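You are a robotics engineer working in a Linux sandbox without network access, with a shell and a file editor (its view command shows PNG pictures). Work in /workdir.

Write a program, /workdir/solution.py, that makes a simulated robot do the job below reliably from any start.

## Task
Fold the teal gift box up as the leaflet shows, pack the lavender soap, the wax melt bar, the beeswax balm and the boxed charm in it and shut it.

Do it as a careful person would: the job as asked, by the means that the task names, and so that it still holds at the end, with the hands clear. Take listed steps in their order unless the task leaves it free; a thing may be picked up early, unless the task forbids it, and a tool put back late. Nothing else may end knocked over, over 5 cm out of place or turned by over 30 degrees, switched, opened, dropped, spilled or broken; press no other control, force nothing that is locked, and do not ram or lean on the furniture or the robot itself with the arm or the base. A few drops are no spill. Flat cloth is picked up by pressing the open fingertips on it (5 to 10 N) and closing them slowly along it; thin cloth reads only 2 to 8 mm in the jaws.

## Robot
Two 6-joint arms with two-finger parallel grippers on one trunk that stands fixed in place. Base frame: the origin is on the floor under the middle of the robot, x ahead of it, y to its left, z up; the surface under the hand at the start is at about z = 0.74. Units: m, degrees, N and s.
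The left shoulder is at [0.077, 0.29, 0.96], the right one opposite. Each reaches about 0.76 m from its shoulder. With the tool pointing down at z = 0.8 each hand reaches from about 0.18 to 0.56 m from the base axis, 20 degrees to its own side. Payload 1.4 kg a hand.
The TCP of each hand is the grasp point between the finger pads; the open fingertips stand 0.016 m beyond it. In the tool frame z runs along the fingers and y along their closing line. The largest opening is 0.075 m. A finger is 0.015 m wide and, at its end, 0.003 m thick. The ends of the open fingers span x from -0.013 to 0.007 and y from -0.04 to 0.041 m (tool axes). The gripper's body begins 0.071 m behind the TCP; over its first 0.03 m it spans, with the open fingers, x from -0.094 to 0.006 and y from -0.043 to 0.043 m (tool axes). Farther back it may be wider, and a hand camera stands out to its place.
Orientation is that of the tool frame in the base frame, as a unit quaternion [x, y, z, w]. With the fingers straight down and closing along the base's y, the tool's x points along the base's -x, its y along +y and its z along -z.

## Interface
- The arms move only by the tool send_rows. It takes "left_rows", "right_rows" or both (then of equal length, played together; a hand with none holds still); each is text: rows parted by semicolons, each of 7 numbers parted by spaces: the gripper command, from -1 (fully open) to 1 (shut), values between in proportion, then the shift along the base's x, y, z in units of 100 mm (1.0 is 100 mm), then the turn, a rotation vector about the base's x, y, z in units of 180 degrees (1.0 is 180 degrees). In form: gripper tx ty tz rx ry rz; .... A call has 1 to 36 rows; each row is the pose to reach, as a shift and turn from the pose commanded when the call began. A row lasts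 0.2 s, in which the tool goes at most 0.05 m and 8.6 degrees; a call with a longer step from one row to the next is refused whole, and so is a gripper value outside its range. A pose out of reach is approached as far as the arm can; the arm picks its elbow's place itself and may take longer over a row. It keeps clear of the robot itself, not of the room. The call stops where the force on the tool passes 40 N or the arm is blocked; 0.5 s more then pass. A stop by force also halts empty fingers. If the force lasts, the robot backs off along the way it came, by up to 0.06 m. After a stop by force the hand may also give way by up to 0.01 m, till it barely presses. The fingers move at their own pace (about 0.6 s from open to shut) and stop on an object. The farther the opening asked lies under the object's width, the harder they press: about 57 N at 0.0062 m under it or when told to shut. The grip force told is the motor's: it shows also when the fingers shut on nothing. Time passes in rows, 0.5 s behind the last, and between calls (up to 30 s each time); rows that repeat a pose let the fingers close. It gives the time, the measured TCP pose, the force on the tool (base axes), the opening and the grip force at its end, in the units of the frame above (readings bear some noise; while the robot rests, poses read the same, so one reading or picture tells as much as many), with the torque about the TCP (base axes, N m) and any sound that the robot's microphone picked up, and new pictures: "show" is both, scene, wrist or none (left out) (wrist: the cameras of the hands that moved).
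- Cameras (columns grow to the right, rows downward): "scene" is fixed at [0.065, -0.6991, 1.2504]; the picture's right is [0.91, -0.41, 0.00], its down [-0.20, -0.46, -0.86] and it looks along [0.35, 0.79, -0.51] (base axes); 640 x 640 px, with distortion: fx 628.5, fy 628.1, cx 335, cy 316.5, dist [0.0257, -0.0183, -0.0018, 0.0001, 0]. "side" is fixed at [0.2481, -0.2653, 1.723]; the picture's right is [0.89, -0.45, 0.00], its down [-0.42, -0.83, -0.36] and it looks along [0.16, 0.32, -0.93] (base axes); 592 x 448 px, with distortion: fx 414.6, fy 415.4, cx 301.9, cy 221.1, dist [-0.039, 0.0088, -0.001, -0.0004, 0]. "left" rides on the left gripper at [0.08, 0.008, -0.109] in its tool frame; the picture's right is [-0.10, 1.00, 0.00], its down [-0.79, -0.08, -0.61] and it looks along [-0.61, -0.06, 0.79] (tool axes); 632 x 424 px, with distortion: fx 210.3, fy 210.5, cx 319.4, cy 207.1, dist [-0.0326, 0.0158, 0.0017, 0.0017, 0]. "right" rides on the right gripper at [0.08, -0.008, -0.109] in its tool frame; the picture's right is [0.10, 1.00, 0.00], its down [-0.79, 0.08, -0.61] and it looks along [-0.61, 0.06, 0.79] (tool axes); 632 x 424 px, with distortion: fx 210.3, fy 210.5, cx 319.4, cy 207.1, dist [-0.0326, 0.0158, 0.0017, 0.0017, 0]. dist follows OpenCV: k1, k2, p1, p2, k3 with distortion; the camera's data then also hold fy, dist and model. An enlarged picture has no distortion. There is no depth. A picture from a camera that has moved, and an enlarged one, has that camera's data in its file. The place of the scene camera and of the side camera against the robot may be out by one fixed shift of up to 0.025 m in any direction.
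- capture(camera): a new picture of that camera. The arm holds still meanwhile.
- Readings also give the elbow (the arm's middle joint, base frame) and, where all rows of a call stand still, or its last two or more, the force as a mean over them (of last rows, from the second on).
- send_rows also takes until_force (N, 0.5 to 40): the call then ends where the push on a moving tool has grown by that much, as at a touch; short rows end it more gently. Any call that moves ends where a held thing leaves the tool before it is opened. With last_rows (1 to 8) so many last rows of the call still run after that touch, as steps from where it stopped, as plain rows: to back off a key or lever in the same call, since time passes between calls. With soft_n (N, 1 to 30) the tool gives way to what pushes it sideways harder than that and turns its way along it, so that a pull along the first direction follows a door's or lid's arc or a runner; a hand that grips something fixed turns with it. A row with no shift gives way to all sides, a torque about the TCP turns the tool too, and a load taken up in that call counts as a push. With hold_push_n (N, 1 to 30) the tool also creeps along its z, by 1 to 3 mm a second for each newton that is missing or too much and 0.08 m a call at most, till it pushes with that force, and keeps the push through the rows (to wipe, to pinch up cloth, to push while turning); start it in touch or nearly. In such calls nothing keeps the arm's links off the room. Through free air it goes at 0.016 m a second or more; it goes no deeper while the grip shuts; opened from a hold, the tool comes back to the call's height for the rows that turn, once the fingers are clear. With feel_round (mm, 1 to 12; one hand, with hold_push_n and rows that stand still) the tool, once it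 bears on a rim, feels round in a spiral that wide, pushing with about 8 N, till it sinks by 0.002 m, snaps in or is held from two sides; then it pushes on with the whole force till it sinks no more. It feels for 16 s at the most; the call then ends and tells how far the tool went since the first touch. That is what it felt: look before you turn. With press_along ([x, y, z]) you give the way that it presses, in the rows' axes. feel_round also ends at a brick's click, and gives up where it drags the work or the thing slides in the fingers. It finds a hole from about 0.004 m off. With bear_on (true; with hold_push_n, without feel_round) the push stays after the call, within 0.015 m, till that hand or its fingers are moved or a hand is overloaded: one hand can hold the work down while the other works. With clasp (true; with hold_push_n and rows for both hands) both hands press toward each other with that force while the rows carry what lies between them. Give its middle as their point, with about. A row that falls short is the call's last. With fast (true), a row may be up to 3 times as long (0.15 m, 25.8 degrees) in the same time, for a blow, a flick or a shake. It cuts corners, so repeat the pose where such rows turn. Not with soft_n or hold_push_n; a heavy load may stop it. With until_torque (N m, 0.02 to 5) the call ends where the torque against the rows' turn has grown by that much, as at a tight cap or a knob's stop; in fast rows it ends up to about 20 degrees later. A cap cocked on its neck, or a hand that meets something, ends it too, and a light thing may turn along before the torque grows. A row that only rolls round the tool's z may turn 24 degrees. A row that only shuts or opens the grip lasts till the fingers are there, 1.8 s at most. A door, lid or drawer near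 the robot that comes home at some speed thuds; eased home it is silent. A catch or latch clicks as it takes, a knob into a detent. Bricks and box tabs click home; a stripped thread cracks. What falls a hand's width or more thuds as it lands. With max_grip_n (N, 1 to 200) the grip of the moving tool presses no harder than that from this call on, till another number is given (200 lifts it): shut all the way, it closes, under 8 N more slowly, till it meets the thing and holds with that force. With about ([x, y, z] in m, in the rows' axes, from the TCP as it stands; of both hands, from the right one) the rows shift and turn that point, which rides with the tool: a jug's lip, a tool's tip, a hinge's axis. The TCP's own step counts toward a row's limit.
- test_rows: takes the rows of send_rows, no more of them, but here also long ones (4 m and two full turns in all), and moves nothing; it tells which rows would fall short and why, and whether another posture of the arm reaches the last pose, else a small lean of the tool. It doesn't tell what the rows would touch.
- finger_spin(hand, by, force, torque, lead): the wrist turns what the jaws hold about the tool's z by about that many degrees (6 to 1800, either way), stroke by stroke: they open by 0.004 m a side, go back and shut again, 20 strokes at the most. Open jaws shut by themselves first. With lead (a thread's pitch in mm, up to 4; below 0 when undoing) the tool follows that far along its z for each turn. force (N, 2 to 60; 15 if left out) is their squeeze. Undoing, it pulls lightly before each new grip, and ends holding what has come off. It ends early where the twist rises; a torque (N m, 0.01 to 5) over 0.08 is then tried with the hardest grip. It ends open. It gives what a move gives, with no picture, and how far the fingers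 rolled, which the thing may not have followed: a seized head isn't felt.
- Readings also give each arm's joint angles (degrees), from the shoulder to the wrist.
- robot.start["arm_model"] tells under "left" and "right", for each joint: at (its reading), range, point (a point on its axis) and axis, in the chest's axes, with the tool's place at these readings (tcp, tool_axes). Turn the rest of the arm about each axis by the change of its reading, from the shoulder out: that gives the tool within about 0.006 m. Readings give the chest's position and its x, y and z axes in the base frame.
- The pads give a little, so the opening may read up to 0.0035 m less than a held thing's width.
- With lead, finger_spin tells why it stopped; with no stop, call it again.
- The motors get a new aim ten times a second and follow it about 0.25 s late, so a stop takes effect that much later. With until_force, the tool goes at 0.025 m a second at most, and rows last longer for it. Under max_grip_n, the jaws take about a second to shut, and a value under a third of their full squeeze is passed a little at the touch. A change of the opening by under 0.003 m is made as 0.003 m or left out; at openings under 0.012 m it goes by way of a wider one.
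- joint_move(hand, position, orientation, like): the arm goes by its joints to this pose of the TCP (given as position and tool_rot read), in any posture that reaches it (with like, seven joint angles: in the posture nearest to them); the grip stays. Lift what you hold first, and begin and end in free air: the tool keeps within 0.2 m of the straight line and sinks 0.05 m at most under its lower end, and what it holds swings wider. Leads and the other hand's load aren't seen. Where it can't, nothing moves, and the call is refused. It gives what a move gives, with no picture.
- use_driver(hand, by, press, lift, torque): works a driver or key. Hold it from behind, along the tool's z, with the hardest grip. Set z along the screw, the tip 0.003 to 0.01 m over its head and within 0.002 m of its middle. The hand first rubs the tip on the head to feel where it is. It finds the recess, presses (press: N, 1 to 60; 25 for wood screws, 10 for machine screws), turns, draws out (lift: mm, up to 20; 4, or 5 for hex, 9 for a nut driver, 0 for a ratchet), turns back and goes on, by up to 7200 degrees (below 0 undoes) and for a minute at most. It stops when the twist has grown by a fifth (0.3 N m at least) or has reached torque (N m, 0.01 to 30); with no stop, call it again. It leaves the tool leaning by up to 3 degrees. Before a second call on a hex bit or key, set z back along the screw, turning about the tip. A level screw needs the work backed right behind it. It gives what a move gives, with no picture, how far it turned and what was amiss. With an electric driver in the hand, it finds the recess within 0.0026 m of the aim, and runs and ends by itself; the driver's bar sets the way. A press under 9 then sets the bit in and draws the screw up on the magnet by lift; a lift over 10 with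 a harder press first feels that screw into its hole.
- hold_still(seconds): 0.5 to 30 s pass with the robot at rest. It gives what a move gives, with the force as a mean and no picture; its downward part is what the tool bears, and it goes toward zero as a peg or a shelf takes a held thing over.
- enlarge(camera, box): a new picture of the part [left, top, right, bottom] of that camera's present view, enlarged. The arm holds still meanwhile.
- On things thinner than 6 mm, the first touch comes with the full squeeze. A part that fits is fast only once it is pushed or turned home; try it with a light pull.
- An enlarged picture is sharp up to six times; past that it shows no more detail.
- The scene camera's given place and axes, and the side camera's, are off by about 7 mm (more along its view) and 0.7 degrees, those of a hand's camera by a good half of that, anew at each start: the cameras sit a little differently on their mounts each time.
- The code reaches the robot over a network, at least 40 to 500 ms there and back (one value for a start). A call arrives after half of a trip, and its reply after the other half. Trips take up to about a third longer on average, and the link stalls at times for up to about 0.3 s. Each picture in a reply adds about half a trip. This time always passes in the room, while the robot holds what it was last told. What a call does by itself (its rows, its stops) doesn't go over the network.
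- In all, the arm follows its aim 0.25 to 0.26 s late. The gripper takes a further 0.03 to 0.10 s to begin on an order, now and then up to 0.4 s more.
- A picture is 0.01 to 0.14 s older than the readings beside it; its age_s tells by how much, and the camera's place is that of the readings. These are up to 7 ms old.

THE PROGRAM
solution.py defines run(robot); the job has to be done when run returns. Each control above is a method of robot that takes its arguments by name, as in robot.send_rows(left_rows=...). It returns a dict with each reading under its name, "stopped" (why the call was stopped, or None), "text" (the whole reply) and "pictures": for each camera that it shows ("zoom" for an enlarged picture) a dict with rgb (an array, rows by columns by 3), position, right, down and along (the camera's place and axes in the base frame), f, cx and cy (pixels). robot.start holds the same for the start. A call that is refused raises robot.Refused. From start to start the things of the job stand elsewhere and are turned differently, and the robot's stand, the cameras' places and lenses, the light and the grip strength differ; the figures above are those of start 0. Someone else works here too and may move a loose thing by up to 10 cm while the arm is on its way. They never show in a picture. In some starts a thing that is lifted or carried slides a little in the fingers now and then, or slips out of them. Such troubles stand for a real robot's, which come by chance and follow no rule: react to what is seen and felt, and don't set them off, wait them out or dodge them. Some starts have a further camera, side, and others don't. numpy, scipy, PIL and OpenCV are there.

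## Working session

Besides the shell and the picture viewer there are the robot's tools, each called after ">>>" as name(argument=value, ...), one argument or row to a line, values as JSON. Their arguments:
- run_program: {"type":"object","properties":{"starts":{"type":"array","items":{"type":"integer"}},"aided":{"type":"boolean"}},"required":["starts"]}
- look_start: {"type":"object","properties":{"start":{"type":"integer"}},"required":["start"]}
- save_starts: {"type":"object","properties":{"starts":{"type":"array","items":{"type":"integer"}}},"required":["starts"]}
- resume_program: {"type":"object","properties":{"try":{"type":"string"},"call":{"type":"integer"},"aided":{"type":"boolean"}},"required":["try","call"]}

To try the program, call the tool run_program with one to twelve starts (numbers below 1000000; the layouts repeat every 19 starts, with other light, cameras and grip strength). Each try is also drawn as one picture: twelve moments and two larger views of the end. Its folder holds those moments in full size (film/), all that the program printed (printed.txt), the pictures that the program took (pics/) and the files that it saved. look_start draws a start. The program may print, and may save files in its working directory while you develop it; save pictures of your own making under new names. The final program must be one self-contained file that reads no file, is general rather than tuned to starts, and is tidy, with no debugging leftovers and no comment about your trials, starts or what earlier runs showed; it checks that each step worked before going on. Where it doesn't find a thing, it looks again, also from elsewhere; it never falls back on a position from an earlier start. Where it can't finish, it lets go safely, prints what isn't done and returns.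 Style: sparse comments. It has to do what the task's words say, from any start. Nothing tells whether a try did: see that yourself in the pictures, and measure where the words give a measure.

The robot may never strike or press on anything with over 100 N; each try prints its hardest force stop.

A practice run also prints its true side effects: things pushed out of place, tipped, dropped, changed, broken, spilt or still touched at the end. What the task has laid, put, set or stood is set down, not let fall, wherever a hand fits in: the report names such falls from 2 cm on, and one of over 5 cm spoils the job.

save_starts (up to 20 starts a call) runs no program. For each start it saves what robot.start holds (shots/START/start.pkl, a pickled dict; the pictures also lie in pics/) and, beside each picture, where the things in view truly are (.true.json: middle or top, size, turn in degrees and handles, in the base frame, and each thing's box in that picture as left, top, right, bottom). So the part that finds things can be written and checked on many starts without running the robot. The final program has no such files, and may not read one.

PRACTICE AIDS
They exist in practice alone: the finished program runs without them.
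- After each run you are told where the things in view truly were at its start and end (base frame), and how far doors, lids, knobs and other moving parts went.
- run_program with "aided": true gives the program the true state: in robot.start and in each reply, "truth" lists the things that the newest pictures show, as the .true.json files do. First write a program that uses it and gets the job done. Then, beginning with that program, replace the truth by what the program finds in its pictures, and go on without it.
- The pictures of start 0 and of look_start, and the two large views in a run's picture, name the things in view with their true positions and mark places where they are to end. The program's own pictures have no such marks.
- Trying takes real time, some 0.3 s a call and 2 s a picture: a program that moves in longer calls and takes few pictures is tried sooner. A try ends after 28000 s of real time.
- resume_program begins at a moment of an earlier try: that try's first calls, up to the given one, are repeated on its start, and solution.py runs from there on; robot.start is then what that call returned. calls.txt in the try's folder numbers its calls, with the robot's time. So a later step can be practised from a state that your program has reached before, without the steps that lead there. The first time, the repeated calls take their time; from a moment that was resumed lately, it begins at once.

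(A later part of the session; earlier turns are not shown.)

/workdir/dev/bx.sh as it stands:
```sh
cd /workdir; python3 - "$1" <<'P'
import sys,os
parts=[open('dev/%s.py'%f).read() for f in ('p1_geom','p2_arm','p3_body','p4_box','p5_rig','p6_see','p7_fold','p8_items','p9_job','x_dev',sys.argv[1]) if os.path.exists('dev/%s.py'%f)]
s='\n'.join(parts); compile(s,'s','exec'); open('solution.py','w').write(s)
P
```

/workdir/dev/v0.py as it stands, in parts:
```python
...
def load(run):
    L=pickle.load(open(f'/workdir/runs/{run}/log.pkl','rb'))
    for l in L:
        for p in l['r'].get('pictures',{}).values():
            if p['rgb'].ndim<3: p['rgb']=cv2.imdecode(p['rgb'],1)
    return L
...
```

```bash
cd /workdir; cat dev/p6_see.py
```

```text
class View:
    """A picture and the pose of its camera (x right, y down, z along)."""

    def __init__(self, picture, pose, blockers=(), arm=None):
        self.pose, self.arm, self.q = pose, arm, arm and arm.q
        self.focal = np.array([picture['f'], picture.get('fy', picture['f'])])
        self.centre = np.array([picture['cx'], picture['cy']])
        self.dist = picture.get('dist', np.zeros(5))
        self.rgb = np.float32(picture['rgb'])
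        self.blockers = np.reshape(blockers, (-1, 4))
        red, green, _ = cv2.split(self.rgb)
        self.teal = (green - red) / (green + red + 16)
        card, light = cv2.GaussianBlur(self.teal, (0, 0), 1) > 0.16, self.rgb.max(-1) > 70
        self.dark = cv2.dilate(cv2.erode(np.float32(~card & ~light), np.ones((7, 7))), np.ones((13, 13)))
        # 1 for card, -1 for anything else that is light, 0 for the dark of the arms.
        self.verdicts = cv2.GaussianBlur(np.float32(np.where(card, 1, -1.0 * light)), (0, 0), 2)

    def project(self, points):
        local = carry(invert(self.pose), points)
        xy = local[..., :2] / np.maximum(local[..., 2:], 1e-3)
        r2 = np.minimum((xy ** 2).sum(-1, keepdims=True), 6)
        k1, k2, p1, p2 = self.dist[:4]
        return self.centre + self.focal * (xy * (1 + k1 * r2 + k2 * r2 ** 2 + 2 * xy @ [[p2], [p1]]) + r2 * [p2, p1])

    def sample(self, image, pixels, extend=True):
        border = cv2.BORDER_REPLICATE if extend else cv2.BORDER_CONSTANT
        return cv2.remap(image, np.float32(pixels), None, cv2.INTER_LINEAR, borderMode=border)

    def shows(self, points):
        """Whether these points lie in the picture, with no arm before them."""
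        pixels = self.project(points)
        seen = ((pixels > 3) & (pixels < np.array(self.teal.shape[::-1]) - 4)).all(-1)
        seen &= self.sample(self.dark, pixels[None])[0] < 0.5
        rays, balls = points - self.pose[:3, 3], self.blockers[:, :3] - self.pose[:3, 3]
        along = np.clip(unit(rays) @ balls.T, 0, np.linalg.norm(rays, axis=-1, keepdims=True))
        miss = (balls ** 2).sum(1) - 2 * along * (unit(rays) @ balls.T) + along ** 2
        return seen & (miss > self.blockers[:, 3] ** 2).all(-1)


def panel_edges():
    """Points along all outlines: panel number, place, outward direction, and whether the card is cut there."""
    found = []
    for number, panel in enumerate(PANELS.values()):
        for hole, corners in enumerate(panel.contours):
            sense = np.sign(cv2.contourArea(np.float32(corners[:, :2]), True)) * (-1 if hole else 1)
            for a, b in zip(corners, np.roll(corners, -1, 0)):
                out, count = np.cross(unit(b - a), Z) * sense, int(np.linalg.norm(b - a) / 0.0045)
                found += [[number, *(a + (b - a) * (k + 0.5) / count), *out] for k in range(count)]
    found = np.array(found)
    beyond = found[:, 1:4] + 0.001 * found[:, 4:]
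    return found[:, 0].astype(int), found[:, 1:4], found[:, 4:], ~np.any([p.covers(beyond) for p in PANELS.values()], 0)


OWNER, EDGE, OUTWARD, CUT = panel_edges()
NAMES = list(PANELS)


def hinges_of(name):
    return [] if name == 'base' else [name] + hinges_of(PANELS[name].parent)


MOVES = np.array([[hinge in hinges_of(name) for hinge in NAMES] for name in NAMES])


def card_depth(frames, eye, points):
    """How far along each ray, as a share of the way to its point, the nearest card lies."""
    nearest = np.full(len(points), np.inf)
    for name, panel in PANELS.items():
        back = invert(frames[name])
        start, rays = carry(back, eye), (points - eye) @ back[:3, :3].T
        share = (CARD / 2 - start[2]) / (rays[:, 2] + 1e-12)
        hit = (share > 0) & panel.covers(start + share[:, None] * rays)
        nearest[hit] = np.minimum(nearest[hit], share[hit])
    return nearest


Marks = namedtuple('Marks', 'owner point across pixel normal stripe cut')


def expected_marks(view, box):
    """Edges that the view should show: steps from teal to other things, and pale cut edges between teal faces."""
    frames, eye = box.frames(), view.pose[:3, 3]
    poses = np.array([frames[name] for name in NAMES])[OWNER]
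    points = np.einsum('nij,nj->ni', poses[:, :3, :3], EDGE) + poses[:, :3, 3]
    planes = np.array([invert(frames[name])[2] for name in NAMES]) - [0, 0, 0, CARD / 2]
    edge_on = planes[np.abs(planes @ [*eye, 1]) < 0.016]
    keep = np.flatnonzero(view.shows(points) & (np.abs(points @ edge_on[:, :3].T + edge_on[:, 3]) > 0.003).all(1))
    points, faces = points[keep], poses[keep, :3, 2]
    outward = np.einsum('nij,nj->ni', poses[keep, :3, :3], OUTWARD[keep])
    rays = points - eye
    across = unit(np.cross(rays, np.cross(faces, outward)))
    across *= np.sign((across * outward).sum(1, keepdims=True))
    near_face = -CARD / 2 * np.sign((faces * rays).sum(1)) * (faces * across).sum(1)
    pixel = view.project(points)
    normal = (view.project(points + MM * across) - pixel) / MM
    along = unit(view.project(points + MM * np.cross(faces, outward)) - pixel)
    normal -= along * (normal * along).sum(1, keepdims=True)
    scale = np.linalg.norm(normal, axis=1) + 1e-9
    probes = [points + across * offset[:, None] for offset in
              (0 * scale, np.abs(near_face) + 2.5 / scale, np.abs(near_face) + 4.5 / scale, near_face - 2.5 / scale)]
    here, outside, further, inside = card_depth(frames, eye, np.vstack(probes)).reshape(4, -1)
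    hidden = 1 - 0.006 / np.linalg.norm(rays, axis=1)
    width = -2 * near_face * scale
    stripe = np.isfinite(outside)
    good = (np.minimum(here, outside) > hidden) & np.isfinite(inside) \
        & np.where(stripe, CUT[keep] & (width > 1.6), np.isinf(further))
    points += across * np.where(stripe | ~CUT[keep], 0, near_face)[:, None]
    marks = OWNER[keep], points, across / scale[:, None], view.project(points), unit(normal), stripe * width, CUT[keep]
    return Marks(*(field[good] for field in marks))


def responses(view, marks, reach):
    """How well each mark fits at each half-pixel offset along its normal."""
    pad = 8
    offsets = np.arange(-2 * (reach + pad), 2 * (reach + pad) + 1) / 2
    lines = marks.pixel[:, None] + offsets[:, None] * marks.normal[:, None]
    along = marks.normal[:, None, ::-1] * [1, -1]
    teal = np.mean([view.sample(view.teal, lines + k * along) for k in (-1.5, 0, 1.5)], 0)
    teal = np.clip(teal / max(0.08, 0.6 * np.percentile(teal, 80)), 0, 1)
    columns = np.arange(2 * pad, len(offsets) - 2 * pad)
    span = np.minimum(np.round(marks.stripe + 3), 2 * pad).astype(int)[:, None]
    before, after = (np.take_along_axis(teal, columns + k * span, 1) for k in (-1, 1))
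    middle = (teal[:, columns - 1] + teal[:, columns] + teal[:, columns + 1]) / 3
    step = (before + teal[:, columns - 1] - after - teal[:, columns + 1]) / 2
    return offsets[columns], np.where(marks.stripe[:, None] > 0, np.minimum(before, after) - middle, step)


def support(view, marks):
    """For each mark, from 0 to 1, how far the picture bears it out."""
    return np.clip(responses(view, marks, 2)[1].max(1) / 0.5, 0, 1) if len(marks.owner) else np.zeros(0)


def outline_merit(view, box):
    """The teal within the box's silhouette, less all else within it."""
    frames, mask = box.frames(), np.zeros(view.teal.shape, np.uint8)
    for name, panel in PANELS.items():
        rim = carry(frames[name], panel.rim)
        rim = rim[(rim - view.pose[:3, 3]) @ view.pose[:3, 2] > 0.01]
        if len(rim) > 2:
            cv2.fillPoly(mask, [np.int32(8 * np.clip(view.project(rim), -3000, 3000))], 1, shift=3)
    return view.verdicts[mask > 0].sum() / 30


def merit(view, box):
    marks = expected_marks(view, box)
    return outline_merit(view, box) + (support(view, marks) - 0.45)[marks.stripe > 0].sum()


def likeliest(views, box, folds, measure=merit):
    """The box with the combination of these folds' angles that best explains the views."""
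    def score(angles):
        change = sum(abs(angle - box.angles[name]) for name, angle in angles.items())
        return sum(measure(view, box.bent(angles)) for view in views) - 0.05 * change

    return box.bent(max((dict(zip(folds, angles)) for angles in itertools.product(*folds.values())), key=score))


ARM_SPREAD = np.r_[np.radians([0.8, 0.8, 0.8, 3, 3, 3]), 0.004, 0.004, 0.004]
POSTURE_SPREAD = np.radians([0.1, 0.1, 0.12, 0.3, 0.3, 0.3])
PLACE, KEPT, ANGLES, POSTURE = slice(0, 3), slice(0, 21), slice(21, 36), slice(36, 42)
ARM_ERRORS = {'left': slice(3, 12), 'right': slice(12, 21)}


class Fit:
    """One step of a Kalman filter over the box's place and the arms' errors, with the folds' angles fitted alongside."""

    def __init__(self, view, box, covariance, unsure):
        self.view, self.arm, self.prior = copy.copy(view), view.arm, box
        firm = LOCKED if box.locked() else ()
        self.loose = {name: 8 if name in unsure else 4 for name in NAMES
                      if name in unsure or box.angles[name] and name not in firm}
        spread = np.radians([self.loose.get(name, 0.7) for name in NAMES])
        self.covariance = np.diag(np.r_[np.zeros(KEPT.stop), spread, POSTURE_SPREAD] ** 2)
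        self.covariance[KEPT, KEPT] = covariance
        self.state = np.zeros(POSTURE.stop)
        self.update()
        self.improve((32, 24, 16, 10, 6, 4), unsure)
        for name, angles in unsure.items():
            angle = likeliest([self.view], self.box, {name: angles}).angles[name]
            self.prior = self.prior.bent({name: angle})
            self.state[ANGLES.start + NAMES.index(name)] = 0
            self.update()
        self.improve((6, 4, 3, 3))

    def update(self):
        arm, state = self.arm, self.state
        errors = state[ARM_ERRORS[arm.side]]
        tool, self.jacobian = arm.jacobian(self.view.q + arm.offset + errors[:6] + state[POSTURE])
        self.tool = frame(arm.shift + errors[6:]) @ tool
        self.view.pose = self.tool @ arm.mount
        changes = dict(zip(NAMES, np.degrees(state[ANGLES])))
        self.box = Box(nudged(self.prior.pose, np.r_[state[:2], 0, 0, 0, state[2]]),
                       {name: angle + changes[name] * (name in self.loose) for name, angle in self.prior.angles.items()})

    def slopes(self, marks):
        """Pixels by which each mark moves with each part of the state."""
        frames = self.box.frames()
        creases = np.array([carry(frames[name], panel.crease) for name, panel in PANELS.items()])
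        axes = np.array([frames[name][:3, :3] @ panel.axis for name, panel in PANELS.items()])
        pull = marks.across / (marks.across ** 2).sum(1, keepdims=True)
        joints = -np.c_[pull, np.cross(marks.point - self.tool[:3, 3], pull)] @ self.jacobian
        J = np.zeros((len(pull), POSTURE.stop))
        J[:, PLACE] = np.c_[pull[:, :2], np.cross(marks.point - self.box.pose[:3, 3], pull)[:, 2]]
        J[:, ANGLES] = MOVES[marks.owner] * (np.cross(marks.point[:, None] - creases, pull[:, None]) * axes).sum(2)
        J[:, ARM_ERRORS[self.arm.side]] = np.c_[joints, -pull]
        J[:, POSTURE] = joints
        return J

    def improve(self, reaches, ignored=()):
        heeded = ~MOVES[:, [name in ignored for name in NAMES]].any(1)
        precision = self.precision = np.linalg.inv(self.covariance)
        for reach in reaches:
            marks = expected_marks(self.view, self.box)
            if not len(marks.owner):
                return
            offsets, fits = responses(self.view, marks, reach)
            peak = (fits * np.exp(-(offsets / reach) ** 2)).argmax(1)
            near = np.maximum(fits - 0.15, 0) ** 2 * (np.abs(offsets - offsets[peak, None]) <= 1.5) + 1e-9
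            miss = near @ offsets / near.sum(1)
            weight = (fits[np.arange(len(peak)), peak] > 0.3) * np.where(marks.cut, 1, 0.25) / (0.5 + reach / 3) ** 2
            weight *= heeded[marks.owner]
            J, step = self.slopes(marks), np.zeros(POSTURE.stop)
            for _ in range(5):
                w = weight / (1 + ((miss - J @ step) / (reach / 4)) ** 2)
                self.precision = J.T @ (J * w[:, None]) + precision
                step = np.linalg.solve(self.precision, J.T @ (w * miss) - precision @ self.state)
            self.state += step
            self.update()

    def trusted(self):
        found = support(self.view, expected_marks(self.view, self.box))
        return found.sum() > 30 and found.mean() > 0.68


def locate(views, box, span, swing):
    """Searches for the place at which the box's outline best matches the teal in the views."""
    frames, back = box.frames(), invert(box.pose)
    poses = np.array([frames[name] for name in NAMES])[OWNER[::4]]
    inner, outer = (np.einsum('nij,nj->ni', poses[:, :3, :3], EDGE[::4] + k * OUTWARD[::4]) + poses[:, :3, 3]
                    for k in (-0.01, 0.014))
    probes = []
    for view in views:
        beyond = outer[np.isinf(card_depth(frames, view.pose[:3, 3], outer))]
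        votes = np.r_[np.full(len(inner), len(beyond) / len(inner)), -np.ones(len(beyond))]
        probes.append((view, carry(back, np.vstack([inner, beyond])), votes))
    pose = box.pose
    for reach, step, sweep, angle_step in ((span, 0.016, swing, 8), (0.016, 0.004, 8, 2)):
        steps = np.arange(-reach, reach + MM, step)
        shifts = np.array([(x, y, 0) for x in steps for y in steps])
        found = []
        for angle in np.arange(-sweep, sweep + 1, angle_step):
            turned = frame(pose[:3, 3], rz(angle) @ pose[:3, :3])
            scores = sum(view.sample(view.verdicts, view.project(carry(turned, points) + shifts[:, None]), False) @ votes
                         for view, points, votes in probes)
            found.append((scores.max(), frame(shifts[scores.argmax()]) @ turned))
        pose = max(found, key=lambda entry: entry[0])[1]
    return Box(pose, box.angles)


def apex(view, point):
    """The pixel of the dark fingertip that is expected at this point."""
    pixel, r = view.project(point), int(view.focal[0] * 0.11)
    corner, up = np.maximum(pixel.astype(int) - r, 0), unit(view.project(point + MM * X) - pixel)
    rgb = cv2.GaussianBlur(view.rgb, (0, 0), 0.8)[corner[1]:int(pixel[1] + 1.5 * r), corner[0]:int(pixel[0] + r)]
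    patch = rgb.max(-1) + np.maximum(rgb[..., 1] - rgb[..., 0], 0)
    dark, light = np.percentile(patch[-r // 3:], 5), np.percentile(patch[:r // 3], 20)
    _, labels, stats, _ = cv2.connectedComponentsWithStats(np.uint8(patch < dark + 0.45 * (light - dark)))
    if light < dark + 25 or len(stats) < 2:
        raise Trouble('the fingertips are not seen')
    spots = np.argwhere(labels == 1 + stats[1:, 4].argmax())[:, ::-1] + corner
    heights = spots @ up
    top = spots[heights > heights.max() - view.focal[0] * 0.004].mean(0)
    return top + up * (heights.max() + 0.3 - top @ up)


def trimmed_mount(view, opening):
    """The pose of a hand's camera, in tool axes, that explains where the fingertips appear."""
    tips = np.array([[0.0055, finger * (opening / 2 + 0.003), 0.016] for finger in (-1, 1)])
    seen = np.array([apex(view, tip) for tip in tips])
    fit = least_squares(lambda shift: (view.project(tips - MM * shift) - seen).ravel(), np.zeros(3))
    if np.linalg.norm(fit.x) > 28 or np.abs(fit.fun).max() > view.focal[0] * 0.012:
        raise Trouble('the fingertips are not where they should be')
    return frame(MM * fit.x) @ view.pose


class Watcher(Rig):
    """A rig that follows the box with its hand cameras."""

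    def __init__(self, robot):
        super().__init__(robot)
        self.covariance = np.diag(np.r_[0.03, 0.03, 0.15, ARM_SPREAD, ARM_SPREAD] ** 2)
        # The shift makes up for what the joint offsets do to the fingertips in the middle of the table.
        for hand, arm in self.arms.items():
            mixing, part = np.eye(9), ARM_ERRORS[hand]
            middle = self.joints(hand, [tool_at(frame([0.38, 0.1 * SIGN[hand], 0.8], DOWN))])[0]
            mixing[6:, :6] = -arm.jacobian(middle)[1][:3]
            self.covariance[part, part] = mixing @ self.covariance[part, part] @ mixing.T

    def view(self, hand):
        picture, arm = self.call('capture', camera=hand)['pictures'][hand], self.arms[hand]
        arm.read_camera(picture)
        pose = arm.pose() @ arm.mount
        balls = np.vstack([body(each, each.q, each.opening) for each in self.arms.values()])
        return View(picture, pose, balls[np.linalg.norm(balls[:, :3] - pose[:3, 3], axis=1) > balls[:, 3] + 0.03], arm)

    def disturb(self, distance):
        self.covariance[PLACE, PLACE] += np.diag([distance, distance, 6 * distance]) ** 2

    def fit_afresh(self, view, box, unsure):
        covariance = self.covariance.copy()
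        covariance[PLACE, PLACE] += np.diag([0.03, 0.03, 0.15]) ** 2
        return Fit(view, box, covariance, unsure)

    def look(self, view, unsure=None):
        """Updates the box from this view, if it shows it; unsure gives the angles to be tried for some folds."""
        fit = Fit(view, self.box, self.covariance, unsure or {})
        if not fit.trusted():
            fit = self.fit_afresh(view, locate([view], self.box, 0.12, 32), unsure or {})
        return self.accept(fit) if fit.trusted() else None

    def find_box(self):
        views, angles = [self.view(hand) for hand in SIDES], self.box and self.box.angles
        guesses = [locate(views, Box(frame([0.42, 0, TABLE], rz(yaw)), angles), 0.2, 48) for yaw in range(0, 360, 90)]
        pairs = [[self.fit_afresh(view, guess, {}) for view in views] for guess in guesses]
        fits = [fit for fit in max(pairs, key=lambda pair: sum(merit(fit.view, fit.box) for fit in pair)) if fit.trusted()]
        if not fits:
            raise Trouble('the box is not seen')
        self.accept(max(fits, key=lambda fit: merit(fit.view, fit.box)))

    def accept(self, fit):
        self.box, self.covariance = fit.box, np.linalg.inv(fit.precision)[KEPT, KEPT]
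        for hand, arm in self.arms.items():
            errors = fit.state[ARM_ERRORS[hand]]
            arm.offset, arm.shift = arm.offset + errors[:6], arm.shift + errors[6:]
        fit.arm.local = fit.state[POSTURE]
        return fit

    def trim_cameras(self):
        """Finds each camera's place on its hand from the fingertips, seen against changing ground."""
        pictures = {hand: [] for hand in SIDES}
        for shift in (0.02, 0.02, -0.04):
            self.move({hand: [tool_at(frame(shift * (X + SIGN[hand] * Y)) @ arm.aim().pose)]
                       for hand, arm in self.arms.items()}, hold=2)
            for hand in SIDES:
                pictures[hand].append(self.call('enlarge', camera=hand, box=[225, 145, 415, 272])['pictures']['zoom'])
        for hand, arm in self.arms.items():
            brightest = pictures[hand][0] | {'rgb': np.max([picture['rgb'] for picture in pictures[hand]], 0)}
            arm.mount = trimmed_mount(View(brightest, arm.told_mount), arm.opening)
```

```bash
cd /workdir; grep -v " look " runs/081_start30/out.txt | cut -c1-170 | sed -n 1,150p; cat dev/go.sh dev/o.sh dev/l3.py dev/lg.py dev/q.py dev/ed.py
```

```text
25 surveyed left 4 [-1.26  3.45  1.94] [-9.67  2.25  4.87]
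34 surveyed right 4 [ 14.03   0.51 -11.  ] [-3.25  3.61 -1.07]
checkpoint survey call 34 t 61.2
36   sight lavender soap 0.88 [-5.  4. -1.]
36   sight beeswax balm 0.48 [295. 551. -24.]
36   sight wax melt bar 0.81 [-2.  5.  0.]
38   sight beeswax balm 0.42 [288. 531. -24.]
38   sight boxed charm 0.79 [-6. -2. -0.]
40   sight beeswax balm 0.47 [300. 556. -24.]
51   sight beeswax balm 0.83 [ -6.  -2. -24.]
51 shift lavender soap left Carry 0.87 [0.33 0.37 0.74]
53   sight lavender soap 0.89 [ 1.  6. -1.]
58   gripped 0.0438
61   held 0.78 5
68   sight lavender soap 0.92 [-1.  8.  0.]
68 shift wax melt bar left Carry 1.02 [0.48 0.32 0.74]
70   sight wax melt bar 0.89 [-1.  5.  0.]
75   gripped 0.0357
78   held 0.77 5
85   sight wax melt bar 0.89 [-0.  7.  0.]
85 shift beeswax balm right Draw 0.83 [ 0.33 -0.21  0.74]
! 86  ["right hand out of reach, approached as far as the arm can: row 16 (row 16: the arm would meet the robot's body; short by 0.003 m and 1.0 degrees)"]
Mishap: a hand fell short
87 mishap [0.321, -0.014, 0.741] -98.0 0 
112 studied 6 
114   sight lavender soap 0.92 [-1.  5.  0.]
114   sight beeswax balm 0.49 [ 76. 612. -24.]
114   sight wax melt bar 0.78 [-1.  4. -1.]
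116   sight boxed charm 0.79 [-5. -3. -0.]
118   sight beeswax balm 0.44 [246. 571. -24.]
126   sight beeswax balm 0.48 [ 77. 608. -24.]
129   sight beeswax balm 0.83 [ -6.  -1. -24.]
129 shift beeswax balm right Draw 0.83 [ 0.33 -0.21  0.74]
145   sight beeswax balm 0.47 [ 78. 608. -24.]
148   sight beeswax balm 0.83 [ -6.  -1. -24.]
148 shift beeswax balm right Draw 0.83 [ 0.33 -0.21  0.74]
154   sight beeswax balm 0.81 [ -5.  -3. -23.]
checkpoint clear_table call 154 t 292.9
154 slide left 0.8 [0.06 0.   0.  ] [0.05 0.01 0.   0.   0.   0.  ]
162   missed by [13.06  5.19  0.    0.    0.   -0.48]
pry left side left 1.0 (0, 1, 8) pin 0.81 22 [105. -65.] [-0.04  0.34 -0.94]
177   rolled 0.0516 [ 0.3 14.6 27.1]
178   rolled 0.0455 [ 0.7 11.6 27.5]
left side left 1.0 (0, 1, 8) pin 0.93 22 [  0. -25.] [ 0.09  0.15 -0.98]
205 haul left left side 1.0
210   grip 0.0023
pry right side right 1.0 (0, -1, 8) pin 0.81 21 [105.  65.] [-0.06 -0.34 -0.94]
228   rolled 0.0516 [ -1.4 -13.7  27.3]
229   rolled 0.0438 [ -1.6 -12.3  26.9]
right side right 1.0 (0, -1, 8) pin 0.93 22 [ 0. 25.] [ 0.05 -0.17 -0.98]
checkpoint fold_sides call 256 t 511.0
left back ear left 0.89 (-75, array([-0.,  0.,  0.])) pin 0.82 14 [-25. -35.] [ 0.21  0.27 -0.94]
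left front ear left 0.76 (-120, array([-0.,  0.,  0.])) pin 0.98 14 [ 25. -35.] [-0.04  0.17 -0.98]
right back ear right 0.89 (-75, array([-0., -0.,  0.])) pin 0.81 14 [150.  40.] [ 0.26 -0.33 -0.91]
right front ear right 0.76 (-120, array([-0., -0.,  0.])) pin 0.98 14 [25. 35.] [-0.05 -0.17 -0.98]
checkpoint fold_ears call 316 t 653.3
316 haul left left side 1.0
321   grip 0.0023
pry left lid wing left 0.89 (-0.02, 1, 22) pin 0.75 18 [195. -35.] [ 0.1   0.49 -0.87]
339   rolled 0.0441 [-3.4 11.4 21.5]
340   rolled 0.042 [-4.7 11.5 19.9]
left lid wing left 1.0 (0, 1, 8) pin 0.82 18 [195. -20.] [ 0.22  0.24 -0.94]
pry right lid wing right 0.89 (0.02, -1, 22) pin 0.48 21 [130.  68.] [ 0.41 -0.46 -0.79]
380   rolled 0.0455 [ -2.9 -11.2  20.6]
381   rolled 0.0435 [ -4.2 -10.   21.2]
right lid wing right 1.0 (0, -1, 8) pin 0.78 18 [195.  20.] [ 0.21 -0.25 -0.95]
checkpoint fold_wings call 407 t 846.1
407 haul left right side 0.9
412   grip 0.0023
421   grip 0.0023
front left 1.0 (0, 1, 8) pin 0.69 22 [30. -0.] [ 0.12  0.49 -0.87]
441 plunge 5 [-40.44  -1.27  21.77]
444 squeezed 0.018
445   leaned 0.0122 [array([-2.3,  7.1,  9.8]), array([-0.2, -2.8, 16.5])]
447 squeezed 0.0084
448   leaned 0.0104 [array([-7.4,  9.9, 10.8]), array([-1.2, -4.8, 18.3])]
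! 449  ['heard: click, click']
checkpoint fold_front call 452 t 945.3
pry lid flap right 1.0 (0, -1, 8) pin 0.91 22 [30.  0.] [-0.05 -0.22 -0.97]
467   rolled 0.0493 [ -0.8 -12.9  29.6]
468   rolled 0.0441 [ -1.  -12.4  28.8]
lid flap right 1.0 (0, -1, 8) pin 0.82 17 [195.  -0.] [ 0.13 -0.32 -0.94]
checkpoint fold_flap call 490 t 1025.1
back right 1.0 (0, -1, 8) pin 0.91 14 [0. 0.] [-0.07 -0.23 -0.97]
498   grip 0.0026
! 501  ["right hand out of reach, approached as far as the arm can: row 1 (row 1: the arm can't take that pose from this posture; short by 0.0 m and 3.0 degrees)"]
Mishap: a hand fell short
502 mishap [0.385, 0.02, 0.741] 180.0 0 fwl=89 wtp=79 iwl=99 lse=90 lfer=89 lber=87 llwg=100 rse=90 rfer=89
527 studied 6 bwl=14/14 ld=-2/-1 lfp=51/52
back right 1.0 (0, -1, 8) pin 0.9 14 [-20.   0.] [-0.06 -0.05 -1.  ]
Mishap: the back wall has not stayed folded
539 mishap [0.384, 0.01, 0.741] 179.0 0 lfp=6 rber=88
562 studied 6 bwl=31/32 ld=2/-0 lfp=7/6
562 haul left right side 0.86
567   grip 0.0023
back right 0.94 (0, -1, 15) pin 0.86 14 [-0.  0.] [ 0.08 -0.15 -0.98]
Mishap: the back wall has not stayed folded
583 mishap [0.38, 0.019, 0.741] 179.0 0 
606 studied 6 bwl=29/30 ld=3/0 lfp=7/6
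back right 0.83 (0, -1, -5) pin 0.81 14 [0. 0.] [ 0.21 -0.26 -0.94]
Mishap: the back wall has not stayed folded
618 mishap [0.38, 0.007, 0.741] 179.0 0 
641 studied 6 bwl=30/31 ld=3/1 lfp=7/6
641 haul right right side 0.89
646   grip 0.0023
back right 0.76 (0, -1, 8) pin 0.86 14 [0. 0.] [ 0.07 -0.34 -0.94]
checkpoint raise_back call 662 t 1449.0
662 shift lavender soap left Carry 1.0 [ 0.34 -0.01  0.74]
664   sight lavender soap 0.92 [-0.  9.  0.]
669   gripped 0.0438
672   held 0.77 7
679   sight lavender soap 0.94 [-3. -1.  1.]
679 shift wax melt bar left Carry 1.0 [0.41 0.05 0.74]
681   sight wax melt bar 0.9 [-1.  6.  0.]
686   gripped 0.0357
689   held 0.75 6
696   sight wax melt bar 0.9 [-0. -0. -1.]
696 shift boxed charm right Carry 0.92 [0.34 0.05 0.74]
699   sight boxed charm 0.88 [-3. -7. -0.]
704   gripped 0.0354
707   held 0.57 3
714   sight boxed charm 0.7 [ 2.  2. -0.]
714 shift beeswax balm right Draw 0.71 [ 0.26 -0.41  0.74]
716   sight beeswax balm 0.45 [ -5.  -2. -23.]
720   sight beeswax balm 0.81 [ -6.  -2. -23.]
720 shift beeswax balm right Draw 0.67 [ 0.26 -0.41  0.74]
722   sight beeswax balm 0.61 [ -5.  -1. -23.]
728   sight beeswax balm 0.64 [-6. -2. 15.]
728 shift beeswax balm right Draw 0.79 [ 0.26 -0.48  0.74]
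730   sight beeswax balm 0.7 [-5. -2. 15.]
736   sight beeswax balm 0.69 [-8. -2. 45.]
736 shift beeswax balm right Draw 0.82 [ 0.24 -0.5   0.74]
755   sight beeswax balm 0.44 [107. 435.  45.]
758   sight beeswax balm 0.52 [498. 517.  45.]
761   sight beeswax balm 0.44 [496. 592.  45.]
769   sight beeswax balm 0.74 [  7. 524.  45.]
769 shift beeswax balm left Carry 0.41 [0.33 0.32 0.74]
771   sight beeswax balm 0.39 [109. 433.  45.]
788   sight beeswax balm 0.45 [107. 435.  45.]
797   sight beeswax balm 0.51 [499. 520.  45.]
802   sight beeswax balm 0.38 [104. 447.  45.]
804   sight beeswax balm 0.74 [-9. -4. 45.]
804 shift beeswax balm right Draw 0.8 [ 0.24 -0.5   0.74]
! 805  ["right hand out of reach, approached as far as the arm can: row 8 (row 8: the arm would meet the robot's body; short by 0.01 m and 3.0 degrees)"]
Mishap: a hand fell short
806 mishap [0.381, 0.021, 0.741] -180.0 0 bwl=43 ld=1 rlwg=82
831 studied 6 
831 shift beeswax balm right Draw 0.8 [ 0.24 -0.5   0.74]
! 832  ["right hand out of reach, approached as far as the arm can: row 8 (row 8: the arm would meet the robot's body; short by 0.008 m and 2.0 degrees)"]
Mishap: a hand fell short
# go.sh 'python body of run(robot)'
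cd /workdir; printf 'def run(robot):\n%s\n' "$1" | sed '2,$s/^/    /' > dev/e20.py; sh dev/bx.sh e20
# summary of a batch: o.sh 066
cd /workdir/runs; for d in $1_start*; do echo "== $d: $(grep -c . $d/out.txt) lines; $(grep checkpoint $d/out.txt | tail -1)"; grep -E -B${2:-0} "^Mishap|GAVE|Error|^! " $d/out.txt | grep -v "heard" | cut -c1-${3:-130}; grep " end " $d/out.txt | cut -c1-200; done
exec(open('/workdir/dev/v0.py').read())
import sys
run,a,b=sys.argv[1],int(sys.argv[2]),int(sys.argv[3]); told={}
for l in pickle.load(open(f'/workdir/runs/{run}/log.pkl','rb')):
    if a<=l['call']<=b and l['r'].get('pictures'):
        T={x['name'].replace('teal gift box ',''):x for x in l['r'].get('truth',[])}
        s=' '.join('%s=%.0f'%(short(n),T[n]['now']) for n in NAMES if n in T and 'now' in T[n] and abs(T[n]['now']-told.get(n,0))>1.5 and not told.update({n:T[n]['now']}))
        if s: print(l['call'],s)
import pickle,sys,numpy as np
np.set_printoptions(suppress=True,precision=1,linewidth=220)
L=pickle.load(open(f'/workdir/runs/{sys.argv[1]}/log.pkl','rb')); a,b=int(sys.argv[2]),int(sys.argv[3])
for l in L:
    r=l['r']
    if a<=l['call']<=b and 'left_position' in r and l['name'] not in('capture','enlarge'):
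        for h in sys.argv[4:]: print(l['call'],r['time'],h[0],l['pose'][h][:3,3]*1000,np.degrees(l['q'][h]).round(0),np.degrees(l['order'][h]-l['q'][h]),r[h+'_wrist_force'],r[h+'_opening'])
exec(open('/workdir/dev/v0.py').read())
import sys
ims=[]
for a in sys.argv[1:]:
    run,c=a.split(':')
    l=next(l for l in load(run) if l['call']==int(c))
    if not l['r'].get('pictures'): print(l['r']['text'][:900])
    for k,p in l['r'].get('pictures',{}).items(): ims.append(p['rgb'])
if ims: sheet(ims,2)
def sub(f,a,b,n=1):
    f='/workdir/dev/'+f; s=open(f).read(); assert s.count(a)>=1,(f,a); open(f,'w').write(s.replace(a,b) if n==0 else s.replace(a,b,n))
def cut(f,a,b,new):
    "replace from the start of a up to (not including) b; b None = end"
    f='/workdir/dev/'+f; s=open(f).read(); i=s.index(a); j=len(s) if b is None else s.index(b,i+1); open(f,'w').write(s[:i]+new+s[j:])
```

```bash
cd /workdir; grep -v " look " runs/081_start30/out.txt | cut -c1-150 | sed -n 150,215p; python3 dev/lg.py 081_start30 496 502 right; python3 dev/lg.py 081_start30 85 86 right; python3 dev/lg.py 081_start30 804 806 right; cat dev/v0.py dev/fake.py
```

```text
Mishap: a hand fell short
833 mishap [0.381, 0.021, 0.741] -180.0 0 
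858 studied 6 
858 shift beeswax balm right Draw 0.72 [ 0.26 -0.35  0.74]
860   sight beeswax balm 0.68 [-7. -4. 45.]
866   sight beeswax balm 0.8 [-5. -3. 44.]
866 shift beeswax balm right Carry 0.78 [ 0.42 -0.01  0.74]
868   sight beeswax balm 0.8 [-1. -4. 44.]
873   gripped 0.0461
876   held 0.36 3
883   sight beeswax balm 0.64 [ -1.   0. -15.]
885   sight lavender soap 0.8 [-6.  2.  2.]
885   sight beeswax balm 0.62 [ -5.  -4. -14.]
885   sight boxed charm 0.46 [-6.  2.  1.]
885   sight wax melt bar 0.77 [-2. -1. -1.]
checkpoint pack call 885 t 1911.5
892 shut left 1.0 ('front wall', 108, 0, 1, 8) ('back wall', 180, 0, -1, 8)
905   nudged 4.5 -37.681351609894136
Mishap: the flap is not between the hands
906 mishap [0.393, 0.053, 0.741] 178.0 0 bwl=90 ld=43 lfp=-17 lber=91 rlwg=76
928 studied 5 bwl=44/47 ld=26/22 lfp=-5/-6
928 haul left right side 0.89
933   grip 0.0023
944 shut left 1.0 ('front wall', 108, 0, 1, 8) ('back wall', 180, 0, -1, 8)
957   nudged 4.5 -30.85760820411057
Mishap: the flap is not between the hands
958 mishap [0.392, 0.063, 0.741] 179.0 0 lfp=-19 rber=90
980 studied 5 bwl=45/47 ld=25/22 lfp=-6/-6
980 haul left right side 0.75
985   grip 0.002
996 shut left 0.9311570629532484 ('front wall', 108, 0, 1, -5) ('back wall', 180, 0, -1, 15)
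1009   nudged 4.5 -41.86494566487008
Mishap: the flap is not between the hands
1010 mishap [0.398, 0.058, 0.741] 180.0 0 lfp=-12 rse=88
1032 studied 5 bwl=45/47 ld=25/22 lfp=-6/-6
1032 haul left right side 0.73
1037   grip 0.0023
1048 shut left 0.870214237894546 ('front wall', 108, 0, 1, 35) ('back wall', 180, 0, -1, -5)
1061   nudged 4.5 -42.56625403562135
Mishap: the flap is not between the hands
1062 mishap [0.391, 0.061, 0.741] -180.0 0 wtp=82 iwl=96
1084 studied 5 bwl=46/91 ld=25/22 lfp=-7/-5
1084 haul right right side 0.84
Mishap: the right hand finds no way
1086 mishap [0.391, 0.063, 0.741] -179.0 0 ld=22 lfp=-5 rlwg=82
1106 studied 5 bwl=44/47 ld=23/22 lfp=-6/-5
1106 haul left right side 0.86
1111   grip 0.0023
1122 shut left 0.9571769197687805 ('front wall', 108, 0, 1, 15) ('back wall', 180, 0, -1, 8)
1135   nudged 4.5 -37.893540451134534
Mishap: the flap is not between the hands
1136 mishap [0.393, 0.063, 0.741] -179.0 0 ld=43 lfp=-12 rlwg=77
1158 studied 5 bwl=45/47 ld=25/22 lfp=-6/-5
1158 haul left right side 0.78
1163   grip 0.0023
1174 shut left 0.8951724476100625 ('front wall', 108, 0, 1, 22) ('back wall', 180, 0, -1, -5)
1187   nudged 4.5 -38.09652288930336
Mishap: the flap is not between the hands
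1188 mishap [0.389, 0.059, 0.741] -179.0 0 
1210 studied 5 bwl=46/47 ld=25/22 lfp=-8/-5
1210 haul left left side 0.79
1215   grip 0.0023
1226 shut left 0.903574476449255 ('front wall', 108, 0, 1, 15) ('back wall', 180, 0, -1, 8)
1239   nudged 4.5 -43.52454172185974
Mishap: the flap is not between the hands
1240 mishap [0.393, 0.055, 0.741] -180.0 0 lfp=-10
497 1039.4 r [ 459.4 -198.3  774.9] [  8.  36. 107.  28.  89.  98.] [ 0.3  1.1  0.6 -1.7  0.4 -0.1] [0.5, -0.6, 1.8] 0.0307
498 1042.0 r [ 464.  -197.7  774.4] [  8.  36. 108.  26.  89.  98.] [ 0.3  1.   0.3 -0.1  0.4 -0. ] [-1.3, -0.4, 3.3] 0.0026
499 1047.7 r [ 464.3 -144.4  863.8] [ 16.  33.  88.  54.  92. 100.] [ 0.8 -0.  -2.4  1.4 -3.9 -1.5] [-3.5, -1.9, -6.7] 0.0026
500 1050.1 r [ 463.9 -180.8  824.7] [  9.  30. 104.  35.  87.  95.] [-0.5  1.6  1.2 -1.2  2.4  0.2] [-0.5, 0.0, 3.6] 0.0029
501 1051.7 r [ 463.9 -179.9  824.8] [  9.  30. 104.  34.  87.  95.] [-0.5  1.6  1.  -0.9  2.7  0.2] [0.0, -0.3, 0.3] 0.0304
86 160.5 r [ 201.9 -252.8  813.2] [  1.  21. 133.  56.  88.  71.] [-1.  -1.4  1.2 -1.4  0.6  1.6] [2.2, 0.6, -0.9] 0.0
805 1757.5 r [ 199.5 -413.3  818.9] [-19.  25. 127.  57.  96. -63.] [ 0.1  1.   2.8 -3.1  1.2 -4.3] [-0.2, -0.6, 0.6] 0.0452
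exec(open('/workdir/solution.py').read())
import glob
def draw(view,box,z=1.5):
    im=cv2.resize(view.rgb.astype('u1'),None,fx=z,fy=z); m=expected_marks(view,box)
    if len(m.owner):
        o,f=responses(view,m,2)
        for p,s,r in zip(m.pixel,m.stripe,f.max(1)): cv2.circle(im,tuple(int(v) for v in (p+.5)*z),1,((255,255,0) if s else (255,255,255)) if r>0.3 else (255,0,0),-1)
    return im
def sheet(ims,cols,out='/tmp/m.png'):
    h=max(i.shape[0] for i in ims); w=max(i.shape[1] for i in ims); S=np.zeros((h*((len(ims)+cols-1)//cols),w*cols,3),'u1')
    for k,i in enumerate(ims): S[k//cols*h:k//cols*h+i.shape[0],k%cols*w:k%cols*w+i.shape[1]]=i
    cv2.imwrite(out,S[...,::-1])
def wrist_views(run,ck):
    g=Dev.resume(None,ck); L=pickle.load(open(f'/workdir/runs/{run}/log.pkl','rb')); op={h:0 for h in SIDES}
    for k,l in enumerate(L):
        for h in SIDES: op[h]=l['r'].get(h+'_opening',op[h])
        for h,pic in l['r'].get('pictures',{}).items():
            if h in SIDES and l['name']=='capture':
                for m in L[k:k+2]: g.take(m['r'])
                bl=np.vstack([body(g.arms[s],l['q'][s],op[s]) for s in SIDES]); pose=l['pose'][h]@l['mount'][h]
                bl=bl[np.linalg.norm(bl[:,:3]-pose[:3,3],axis=1)>bl[:,3]+0.03]
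                yield l['call'],h,View(pic,pose,bl),g.true_box(),l
            else: g.take(l['r'])
def load(run):
    L=pickle.load(open(f'/workdir/runs/{run}/log.pkl','rb'))
    for l in L:
        for p in l['r'].get('pictures',{}).values():
            if p['rgb'].ndim<3: p['rgb']=cv2.imdecode(p['rgb'],1)
    return L
def replay(run):
    L={l['call']:l for l in load(run)}
    for k in pickle.load(open(f'/workdir/runs/{run}/looks.pkl','rb')):
        g=Watcher.__new__(Watcher); g.arms={}; g.clutter={}
        for h,d in k['arms'].items(): g.arms[h]=Arm.__new__(Arm); g.arms[h].__dict__.update(d)
        g.box=Box(*k['box']); g.covariance=k['cov']; r=L[k['call']]['r']; g.call=lambda *a,r=r,**kw:r
        yield k,g,r
def exact_box(T,call):
    P=[];Q=[]; b=T['teal gift box']; ang={n:t['now'] for n,t in T.items() if 'now' in t}
    return Box(frame([*b['centre'][:2],TABLE],rz(b['yaw']+90)),ang)
# kinematic stand-in for the robot: checks that a program runs through
import pickle,sys,json,glob,os
import numpy as np
os.chdir('/tmp')
exec(compile(open('/workdir/solution.py').read(),'/workdir/solution.py','exec'))
class Fake:
    t=0
    def reply(s):
        r=dict(stopped=None,time=round(s.t,1),text='')
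        for h,a in RIG.arms.items():
            q=np.zeros(7); q[Arm.JOINTS]=np.degrees(a.goal); r.update({h+'_joint angles':q,h+'_position':a.fk(a.goal)[:3,3],h+'_opening':a.width or 0.05,h+'_wrist_force':[0,0,0]})
        return r
    def send_rows(s,**kw):
        for k,v in kw.items():
            if k.endswith('_rows'):
                a=np.array([r.split() for r in v.split(';')],float); d=np.diff(np.vstack([np.zeros(7),a]),axis=0); assert len(a)<=36 and np.linalg.norm(d[:,1:4],axis=1).max()<0.5
        s.t+=0.2*len(a)+0.7; return s.reply()
    def joint_move(s,**kw): return s.reply()
    def hold_still(s,seconds): s.t+=seconds; return s.reply()
Dev.find_box=lambda g:setattr(g,'box',g.true_box())
Dev.trim_cameras=lambda g:0
study=lambda g,f:0
_tw=take_wall
Fake.Refused=KeyError
def look(g,view,unsure=None):
    return 1
Dev.look=look; Dev.view=lambda g,h:type('V',(),{})(); Dev.note=lambda *a,**k:0; Dev.save=Dev.checkpoint=lambda *a:0
Item.seek=lambda s,v,c,span:(0,c); Carry.holds=lambda s,a:True
def sight(rig,name,view,span):
    t=rig.truth[name]
    if name not in rig.things: rig.things[name]=frame([*t['centre'][:2],TABLE],rz(t['yaw']))
    return True
take_wall=lambda g,h,haul,squeeze=0:(g.travel(h,haul.aim(g.box,0.03,0.05)),g.move({h:[haul.aim(g.box)]}))
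click_home=lambda g,h,r:g.move({h:[r.clamp(0.03,0.07)]})
_say=Dev.say
Dev.say=lambda g,*w: w[0].startswith(('  ','haul','surv','plunge','squeez')) or _say(g,*w)
for k in sys.argv[2:]:
    st=pickle.load(open(f'/workdir/shots/{k}/start.pkl','rb')); T={}
    for f in glob.glob(f'/workdir/shots/{k}/pics/*.true.json'):
        for t in json.load(open(f))['things']: T[t['name']]=t
    st['truth']=list(T.values()); R=Fake(); R.start=st; RIG=Dev(R); t0=time.time(); print('=====',k)
    run_steps(RIG,0,int(sys.argv[1])); print('time',R.t,RIG.calls,round(time.time()-t0))
```

```bash
cd /workdir; ls runs/081_start30 runs/081_start30/film; python3 - <<'P'
import pickle
L=pickle.load(open('/workdir/runs/081_start30/log.pkl','rb'))
last=None
for l in L:
    for t in l['r'].get('truth',[]):
        if t['name']=='beeswax balm' and l['r'].get('pictures') and t['centre']!=last: print(l['call'],t['centre']); last=t['centre']
for l in L:
    if l['call'] in (500,501): print(l['r']['text'][:600])
P
```

```text
runs/081_start30:
calls.txt
clear_table.pkl
film
film.png
fold_ears.pkl
fold_flap.pkl
fold_front.pkl
fold_sides.pkl
fold_wings.pkl
log.pkl
looks.pkl
out.txt
pack.pkl
pics
printed.txt
raise_back.pkl
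solution.py
survey.pkl

runs/081_start30/film:
00_0s.png
01_58s.png
02_133s.png
03_232s.png
04_379s.png
05_734s.png
06_910s.png
07_1250s.png
08_1555s.png
09_1918s.png
10_2620s.png
11_2674s.png
4 [0.235, -0.243, 0.749]
152 [0.212, -0.309, 0.749]
728 [0.213, -0.378, 0.749]
736 [0.217, -0.44, 0.749]
866 [0.272, -0.347, 0.749]
876 [0.42, -0.008, 0.809]
883 [0.42, -0.008, 0.752]
900 [0.429, 0.016, 0.752]
906 [0.431, 0.022, 0.752]
918 [0.429, 0.043, 0.752]
937 [0.422, -0.002, 0.752]
952 [0.43, 0.027, 0.752]
958 [0.43, 0.031, 0.752]
970 [0.43, 0.057, 0.752]
989 [0.421, -0.004, 0.752]
1004 [0.434, 0.018, 0.752]
1010 [0.436, 0.024, 0.752]
1022 [0.43, 0.045, 0.752]
1041 [0.419, -0.004, 0.752]
1056 [0.424, 0.012, 0.752]
1062 [0.428, 0.026, 0.752]
1074 [0.428, 0.027, 0.752]
1115 [0.42, -0.006, 0.752]
1130 [0.429, 0.017, 0.752]
1136 [0.43, 0.027, 0.752]
1148 [0.428, 0.046, 0.752]
1167 [0.421, -0.009, 0.752]
1182 [0.423, 0.007, 0.752]
1188 [0.426, 0.02, 0.752]
1200 [0.427, 0.022, 0.752]
1219 [0.417, -0.015, 0.752]
1234 [0.427, 0.006, 0.752]
1240 [0.429, 0.014, 0.752]
1252 [0.428, 0.031, 0.752]
time: 1050.1
left_position: [0.3862, 0.0287, 0.758]
left_tool_rot: [-0.028, 0.991, -0.117, -0.055]
left_wrist_force: [-0.4, 0.4, 17.0]
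left_moment: [0.01, -0.16, 0.03]
left_opening: 0.0
left_grasp_force: 42.0
left_joint angles: [30.8, 53.3, 0.0, 81.6, 43.2, 75.3, 34.3]
left_elbow: [0.2588, 0.1811, 1.118]
right_position: [0.4639, -0.18, 0.8252]
right_tool_rot: [0.675, 0.731, 0.09, 0.036]
right_wrist_force: [-0.5, 0.0, 3.6]
right_moment: [0.26, 0.08, 0.12]
right_opening: 0.0029
right_grasp_force: 22.0
right_joint angles: [9.3, 30.4, 0.0, 104.2, 34.7, 86.9, 95.1]
right_elbow: [0.2121, -0.275, 1.1
time: 1051.7
left_position: [0.3862, 0.0287, 0.758]
left_tool_rot: [-0.028, 0.991, -0.117, -0.055]
left_wrist_force: [-1.0, 0.3, 16.4]
left_mean force: [-0.09, 0.14, 16.76]
left_moment: [0.01, -0.11, 0.03]
left_opening: 0.0
left_grasp_force: 42.4
left_joint angles: [30.8, 53.3, 0.0, 81.6, 43.2, 75.3, 34.3]
left_elbow: [0.259, 0.182, 1.118]
right_position: [0.4639, -0.1792, 0.8254]
right_tool_rot: [0.675, 0.731, 0.093, 0.034]
right_wrist_force: [0.0, -0.3, 0.3]
right_mean force: [0.07, -0.01, 0.06]
right_moment: [0.02, -0.05, 0.02]
right_opening: 0.0304
right_grasp_force: 0.2
right_joint angles
```

```bash
cd /workdir; sh dev/bx.sh e16; python3 dev/lg.py 081_start30 528 539 right | cut -c1-150; grep -n " look " runs/081_start30/out.txt | awk -F: '{print $2}' | awk '$1>=490 && $1<=540' | cut -c1-120; echo; python3 dev/lg.py 081_start49 540 545 right | head -0; grep -n "back right\|back left" runs/081_start*/out.txt | cut -c1-110
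```

```text
528 1123.0 r [ 330.2 -304.2  928.1] [ -1.  11. 105.  65.  88.  -2.] [ 0.1  0.4 -0.3  0.3  0.3 -0.3] [-3.0, 0.1, 0.0] 0.0751
530 1124.8 r [ 330.4 -304.2  928.2] [ -1.  11. 105.  65.  88.  -2.] [ 0.1  0.4 -0.3  0.3  0.3 -0.3] [-3.0, 0.2, 0.7] 0.0751
531 1126.5 r [ 330.5 -304.2  928.2] [ -1.  11. 105.  65.  88.  -2.] [ 0.1  0.4 -0.3  0.3  0.3 -0.3] [-2.7, 0.1, -0.7] 0.0751
532 1128.9 r [ 370.8 -279.   769. ] [-15.  39. 113.  31.  49. -12.] [ 0.1  1.4  0.6 -3.3 -2.3 -1.1] [-0.1, 0.1, 1.5] 0.0452
533 1130.0 r [ 378.2 -276.7  767.1] [-15.  40. 114.  28.  47. -12.] [ 0.1  1.   0.2 -0.5 -0.4 -0.7] [0.9, 0.6, 1.8] 0.0302
534 1136.8 r [381.5 -37.4 933.1] [26. 20. 98. 39. 65. 32.] [ 0.3  2.3 -0.5 -0.5  1.2  1. ] [-4.0, -3.3, 3.8] 0.0093
535 1141.1 r [ 375.9 -231.   849.8] [ -9.  26. 114.  38.  44.  -5.] [-1.6  0.6 -1.9  1.3  2.7 -1.9] [-2.2, 8.3, -3.2] 0.0043
536 1143.2 r [ 333.6 -295.   929.9] [ -1.  10. 105.  63.  86.  -2.] [ 0.4 -0.8 -1.   1.7  2.6  0.9] [-0.7, 0.2, -1.1] 0.0748
537 1145.4 r [ 328.4 -300.2  931.2] [ -1.  10. 105.  65.  88.  -2.] [ 0.4 -0.8 -0.9  0.4  0.7  0.7] [-0.4, -0.2, -1.5] 0.0748
490  look r 249/250 [0 0 0] lfp=63/61
492  look l 310/349 [-1  3 -1] 
496  look r 71/74 [1 3 0] 
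521  look l 429/444 [ 4 -2 -1] bwl=15/14 ld=-2/-1 lfp=52/52
521  look l 264/269 [ 3 -2 -1] bwl=13/14 ld=1/-1 lfp=31/52
521  look r 500/505 [ 3 -1 -1] bwl=14/14 ld=-1/-1 lfp=52/52
521  look r 174/187 [ 2 -1 -1] bwl=14/14 ld=-1/-1 lfp=13/52
523  look l 409/436 [ 2 -1 -1] bwl=15 ld=-1/-1 lfp=33/52
526  look r 412/421 [ 2  0 -1] bwl=15/14 ld=-2/-1 lfp=52/52
527  look l 431/446  
527  look l 266/271  
527  look r 500/505  
527  look r 213/217  
527  look l 410/436  
527  look r 412/421  
529  look l 224/262 [-2  2 -1] 
538  look l 198/220 [-2  4  0] bwl=29 lfp=51/6

runs/081_start30/out.txt:162:back right 1.0 (0, -1, 8) pin 0.91 14 [0. 0.] [-0.07 -0.23 -0.97]
runs/081_start30/out.txt:182:back right 1.0 (0, -1, 8) pin 0.9 14 [-20.   0.] [-0.06 -0.05 -1.  ]
runs/081_start30/out.txt:204:back right 0.94 (0, -1, 15) pin 0.86 14 [-0.  0.] [ 0.08 -0.15 -0.98]
runs/081_start30/out.txt:222:back right 0.83 (0, -1, -5) pin 0.81 14 [0. 0.] [ 0.21 -0.26 -0.94]
runs/081_start30/out.txt:244:back right 0.76 (0, -1, 8) pin 0.86 14 [0. 0.] [ 0.07 -0.34 -0.94]
runs/081_start38/out.txt:133:back right 1.0 (0, -1, 8) pin 0.91 14 [0. 0.] [-0.07 -0.23 -0.97]
runs/081_start39/out.txt:129:back right 1.0 (0, -1, 8) pin 0.91 14 [ 0. -0.] [-0.06 -0.23 -0.97]
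runs/081_start40/out.txt:150:back right 1.0 (0, -1, 8) pin 0.91 14 [ 0. -0.] [-0.06 -0.23 -0.97]
runs/081_start41/out.txt:150:back right 1.0 (0, -1, 8) pin 0.91 14 [0. 0.] [-0.07 -0.23 -0.97]
runs/081_start43/out.txt:224:back right 1.0 (0, -1, 8) pin 0.91 14 [-0.  0.] [-0.06 -0.23 -0.97]
runs/081_start49/out.txt:196:back right 1.0 (0, -1, 8) pin 0.91 14 [0. 0.] [-0.07 -0.23 -0.97]
runs/081_start50/out.txt:164:back right 1.0 (0, -1, 8) pin 0.91 14 [ 0. -0.] [-0.06 -0.23 -0.97]
runs/081_start54/out.txt:157:back right 1.0 (0, -1, 8) pin 0.91 14 [-0.  0.] [-0.06 -0.22 -0.97]
runs/081_start56/out.txt:129:back right 1.0 (0, -1, 8) pin 0.91 14 [0. 0.] [-0.07 -0.23 -0.97]Exception ignored on flushing sys.stdout:
BrokenPipeError: [Errno 32] Broken pipe
```

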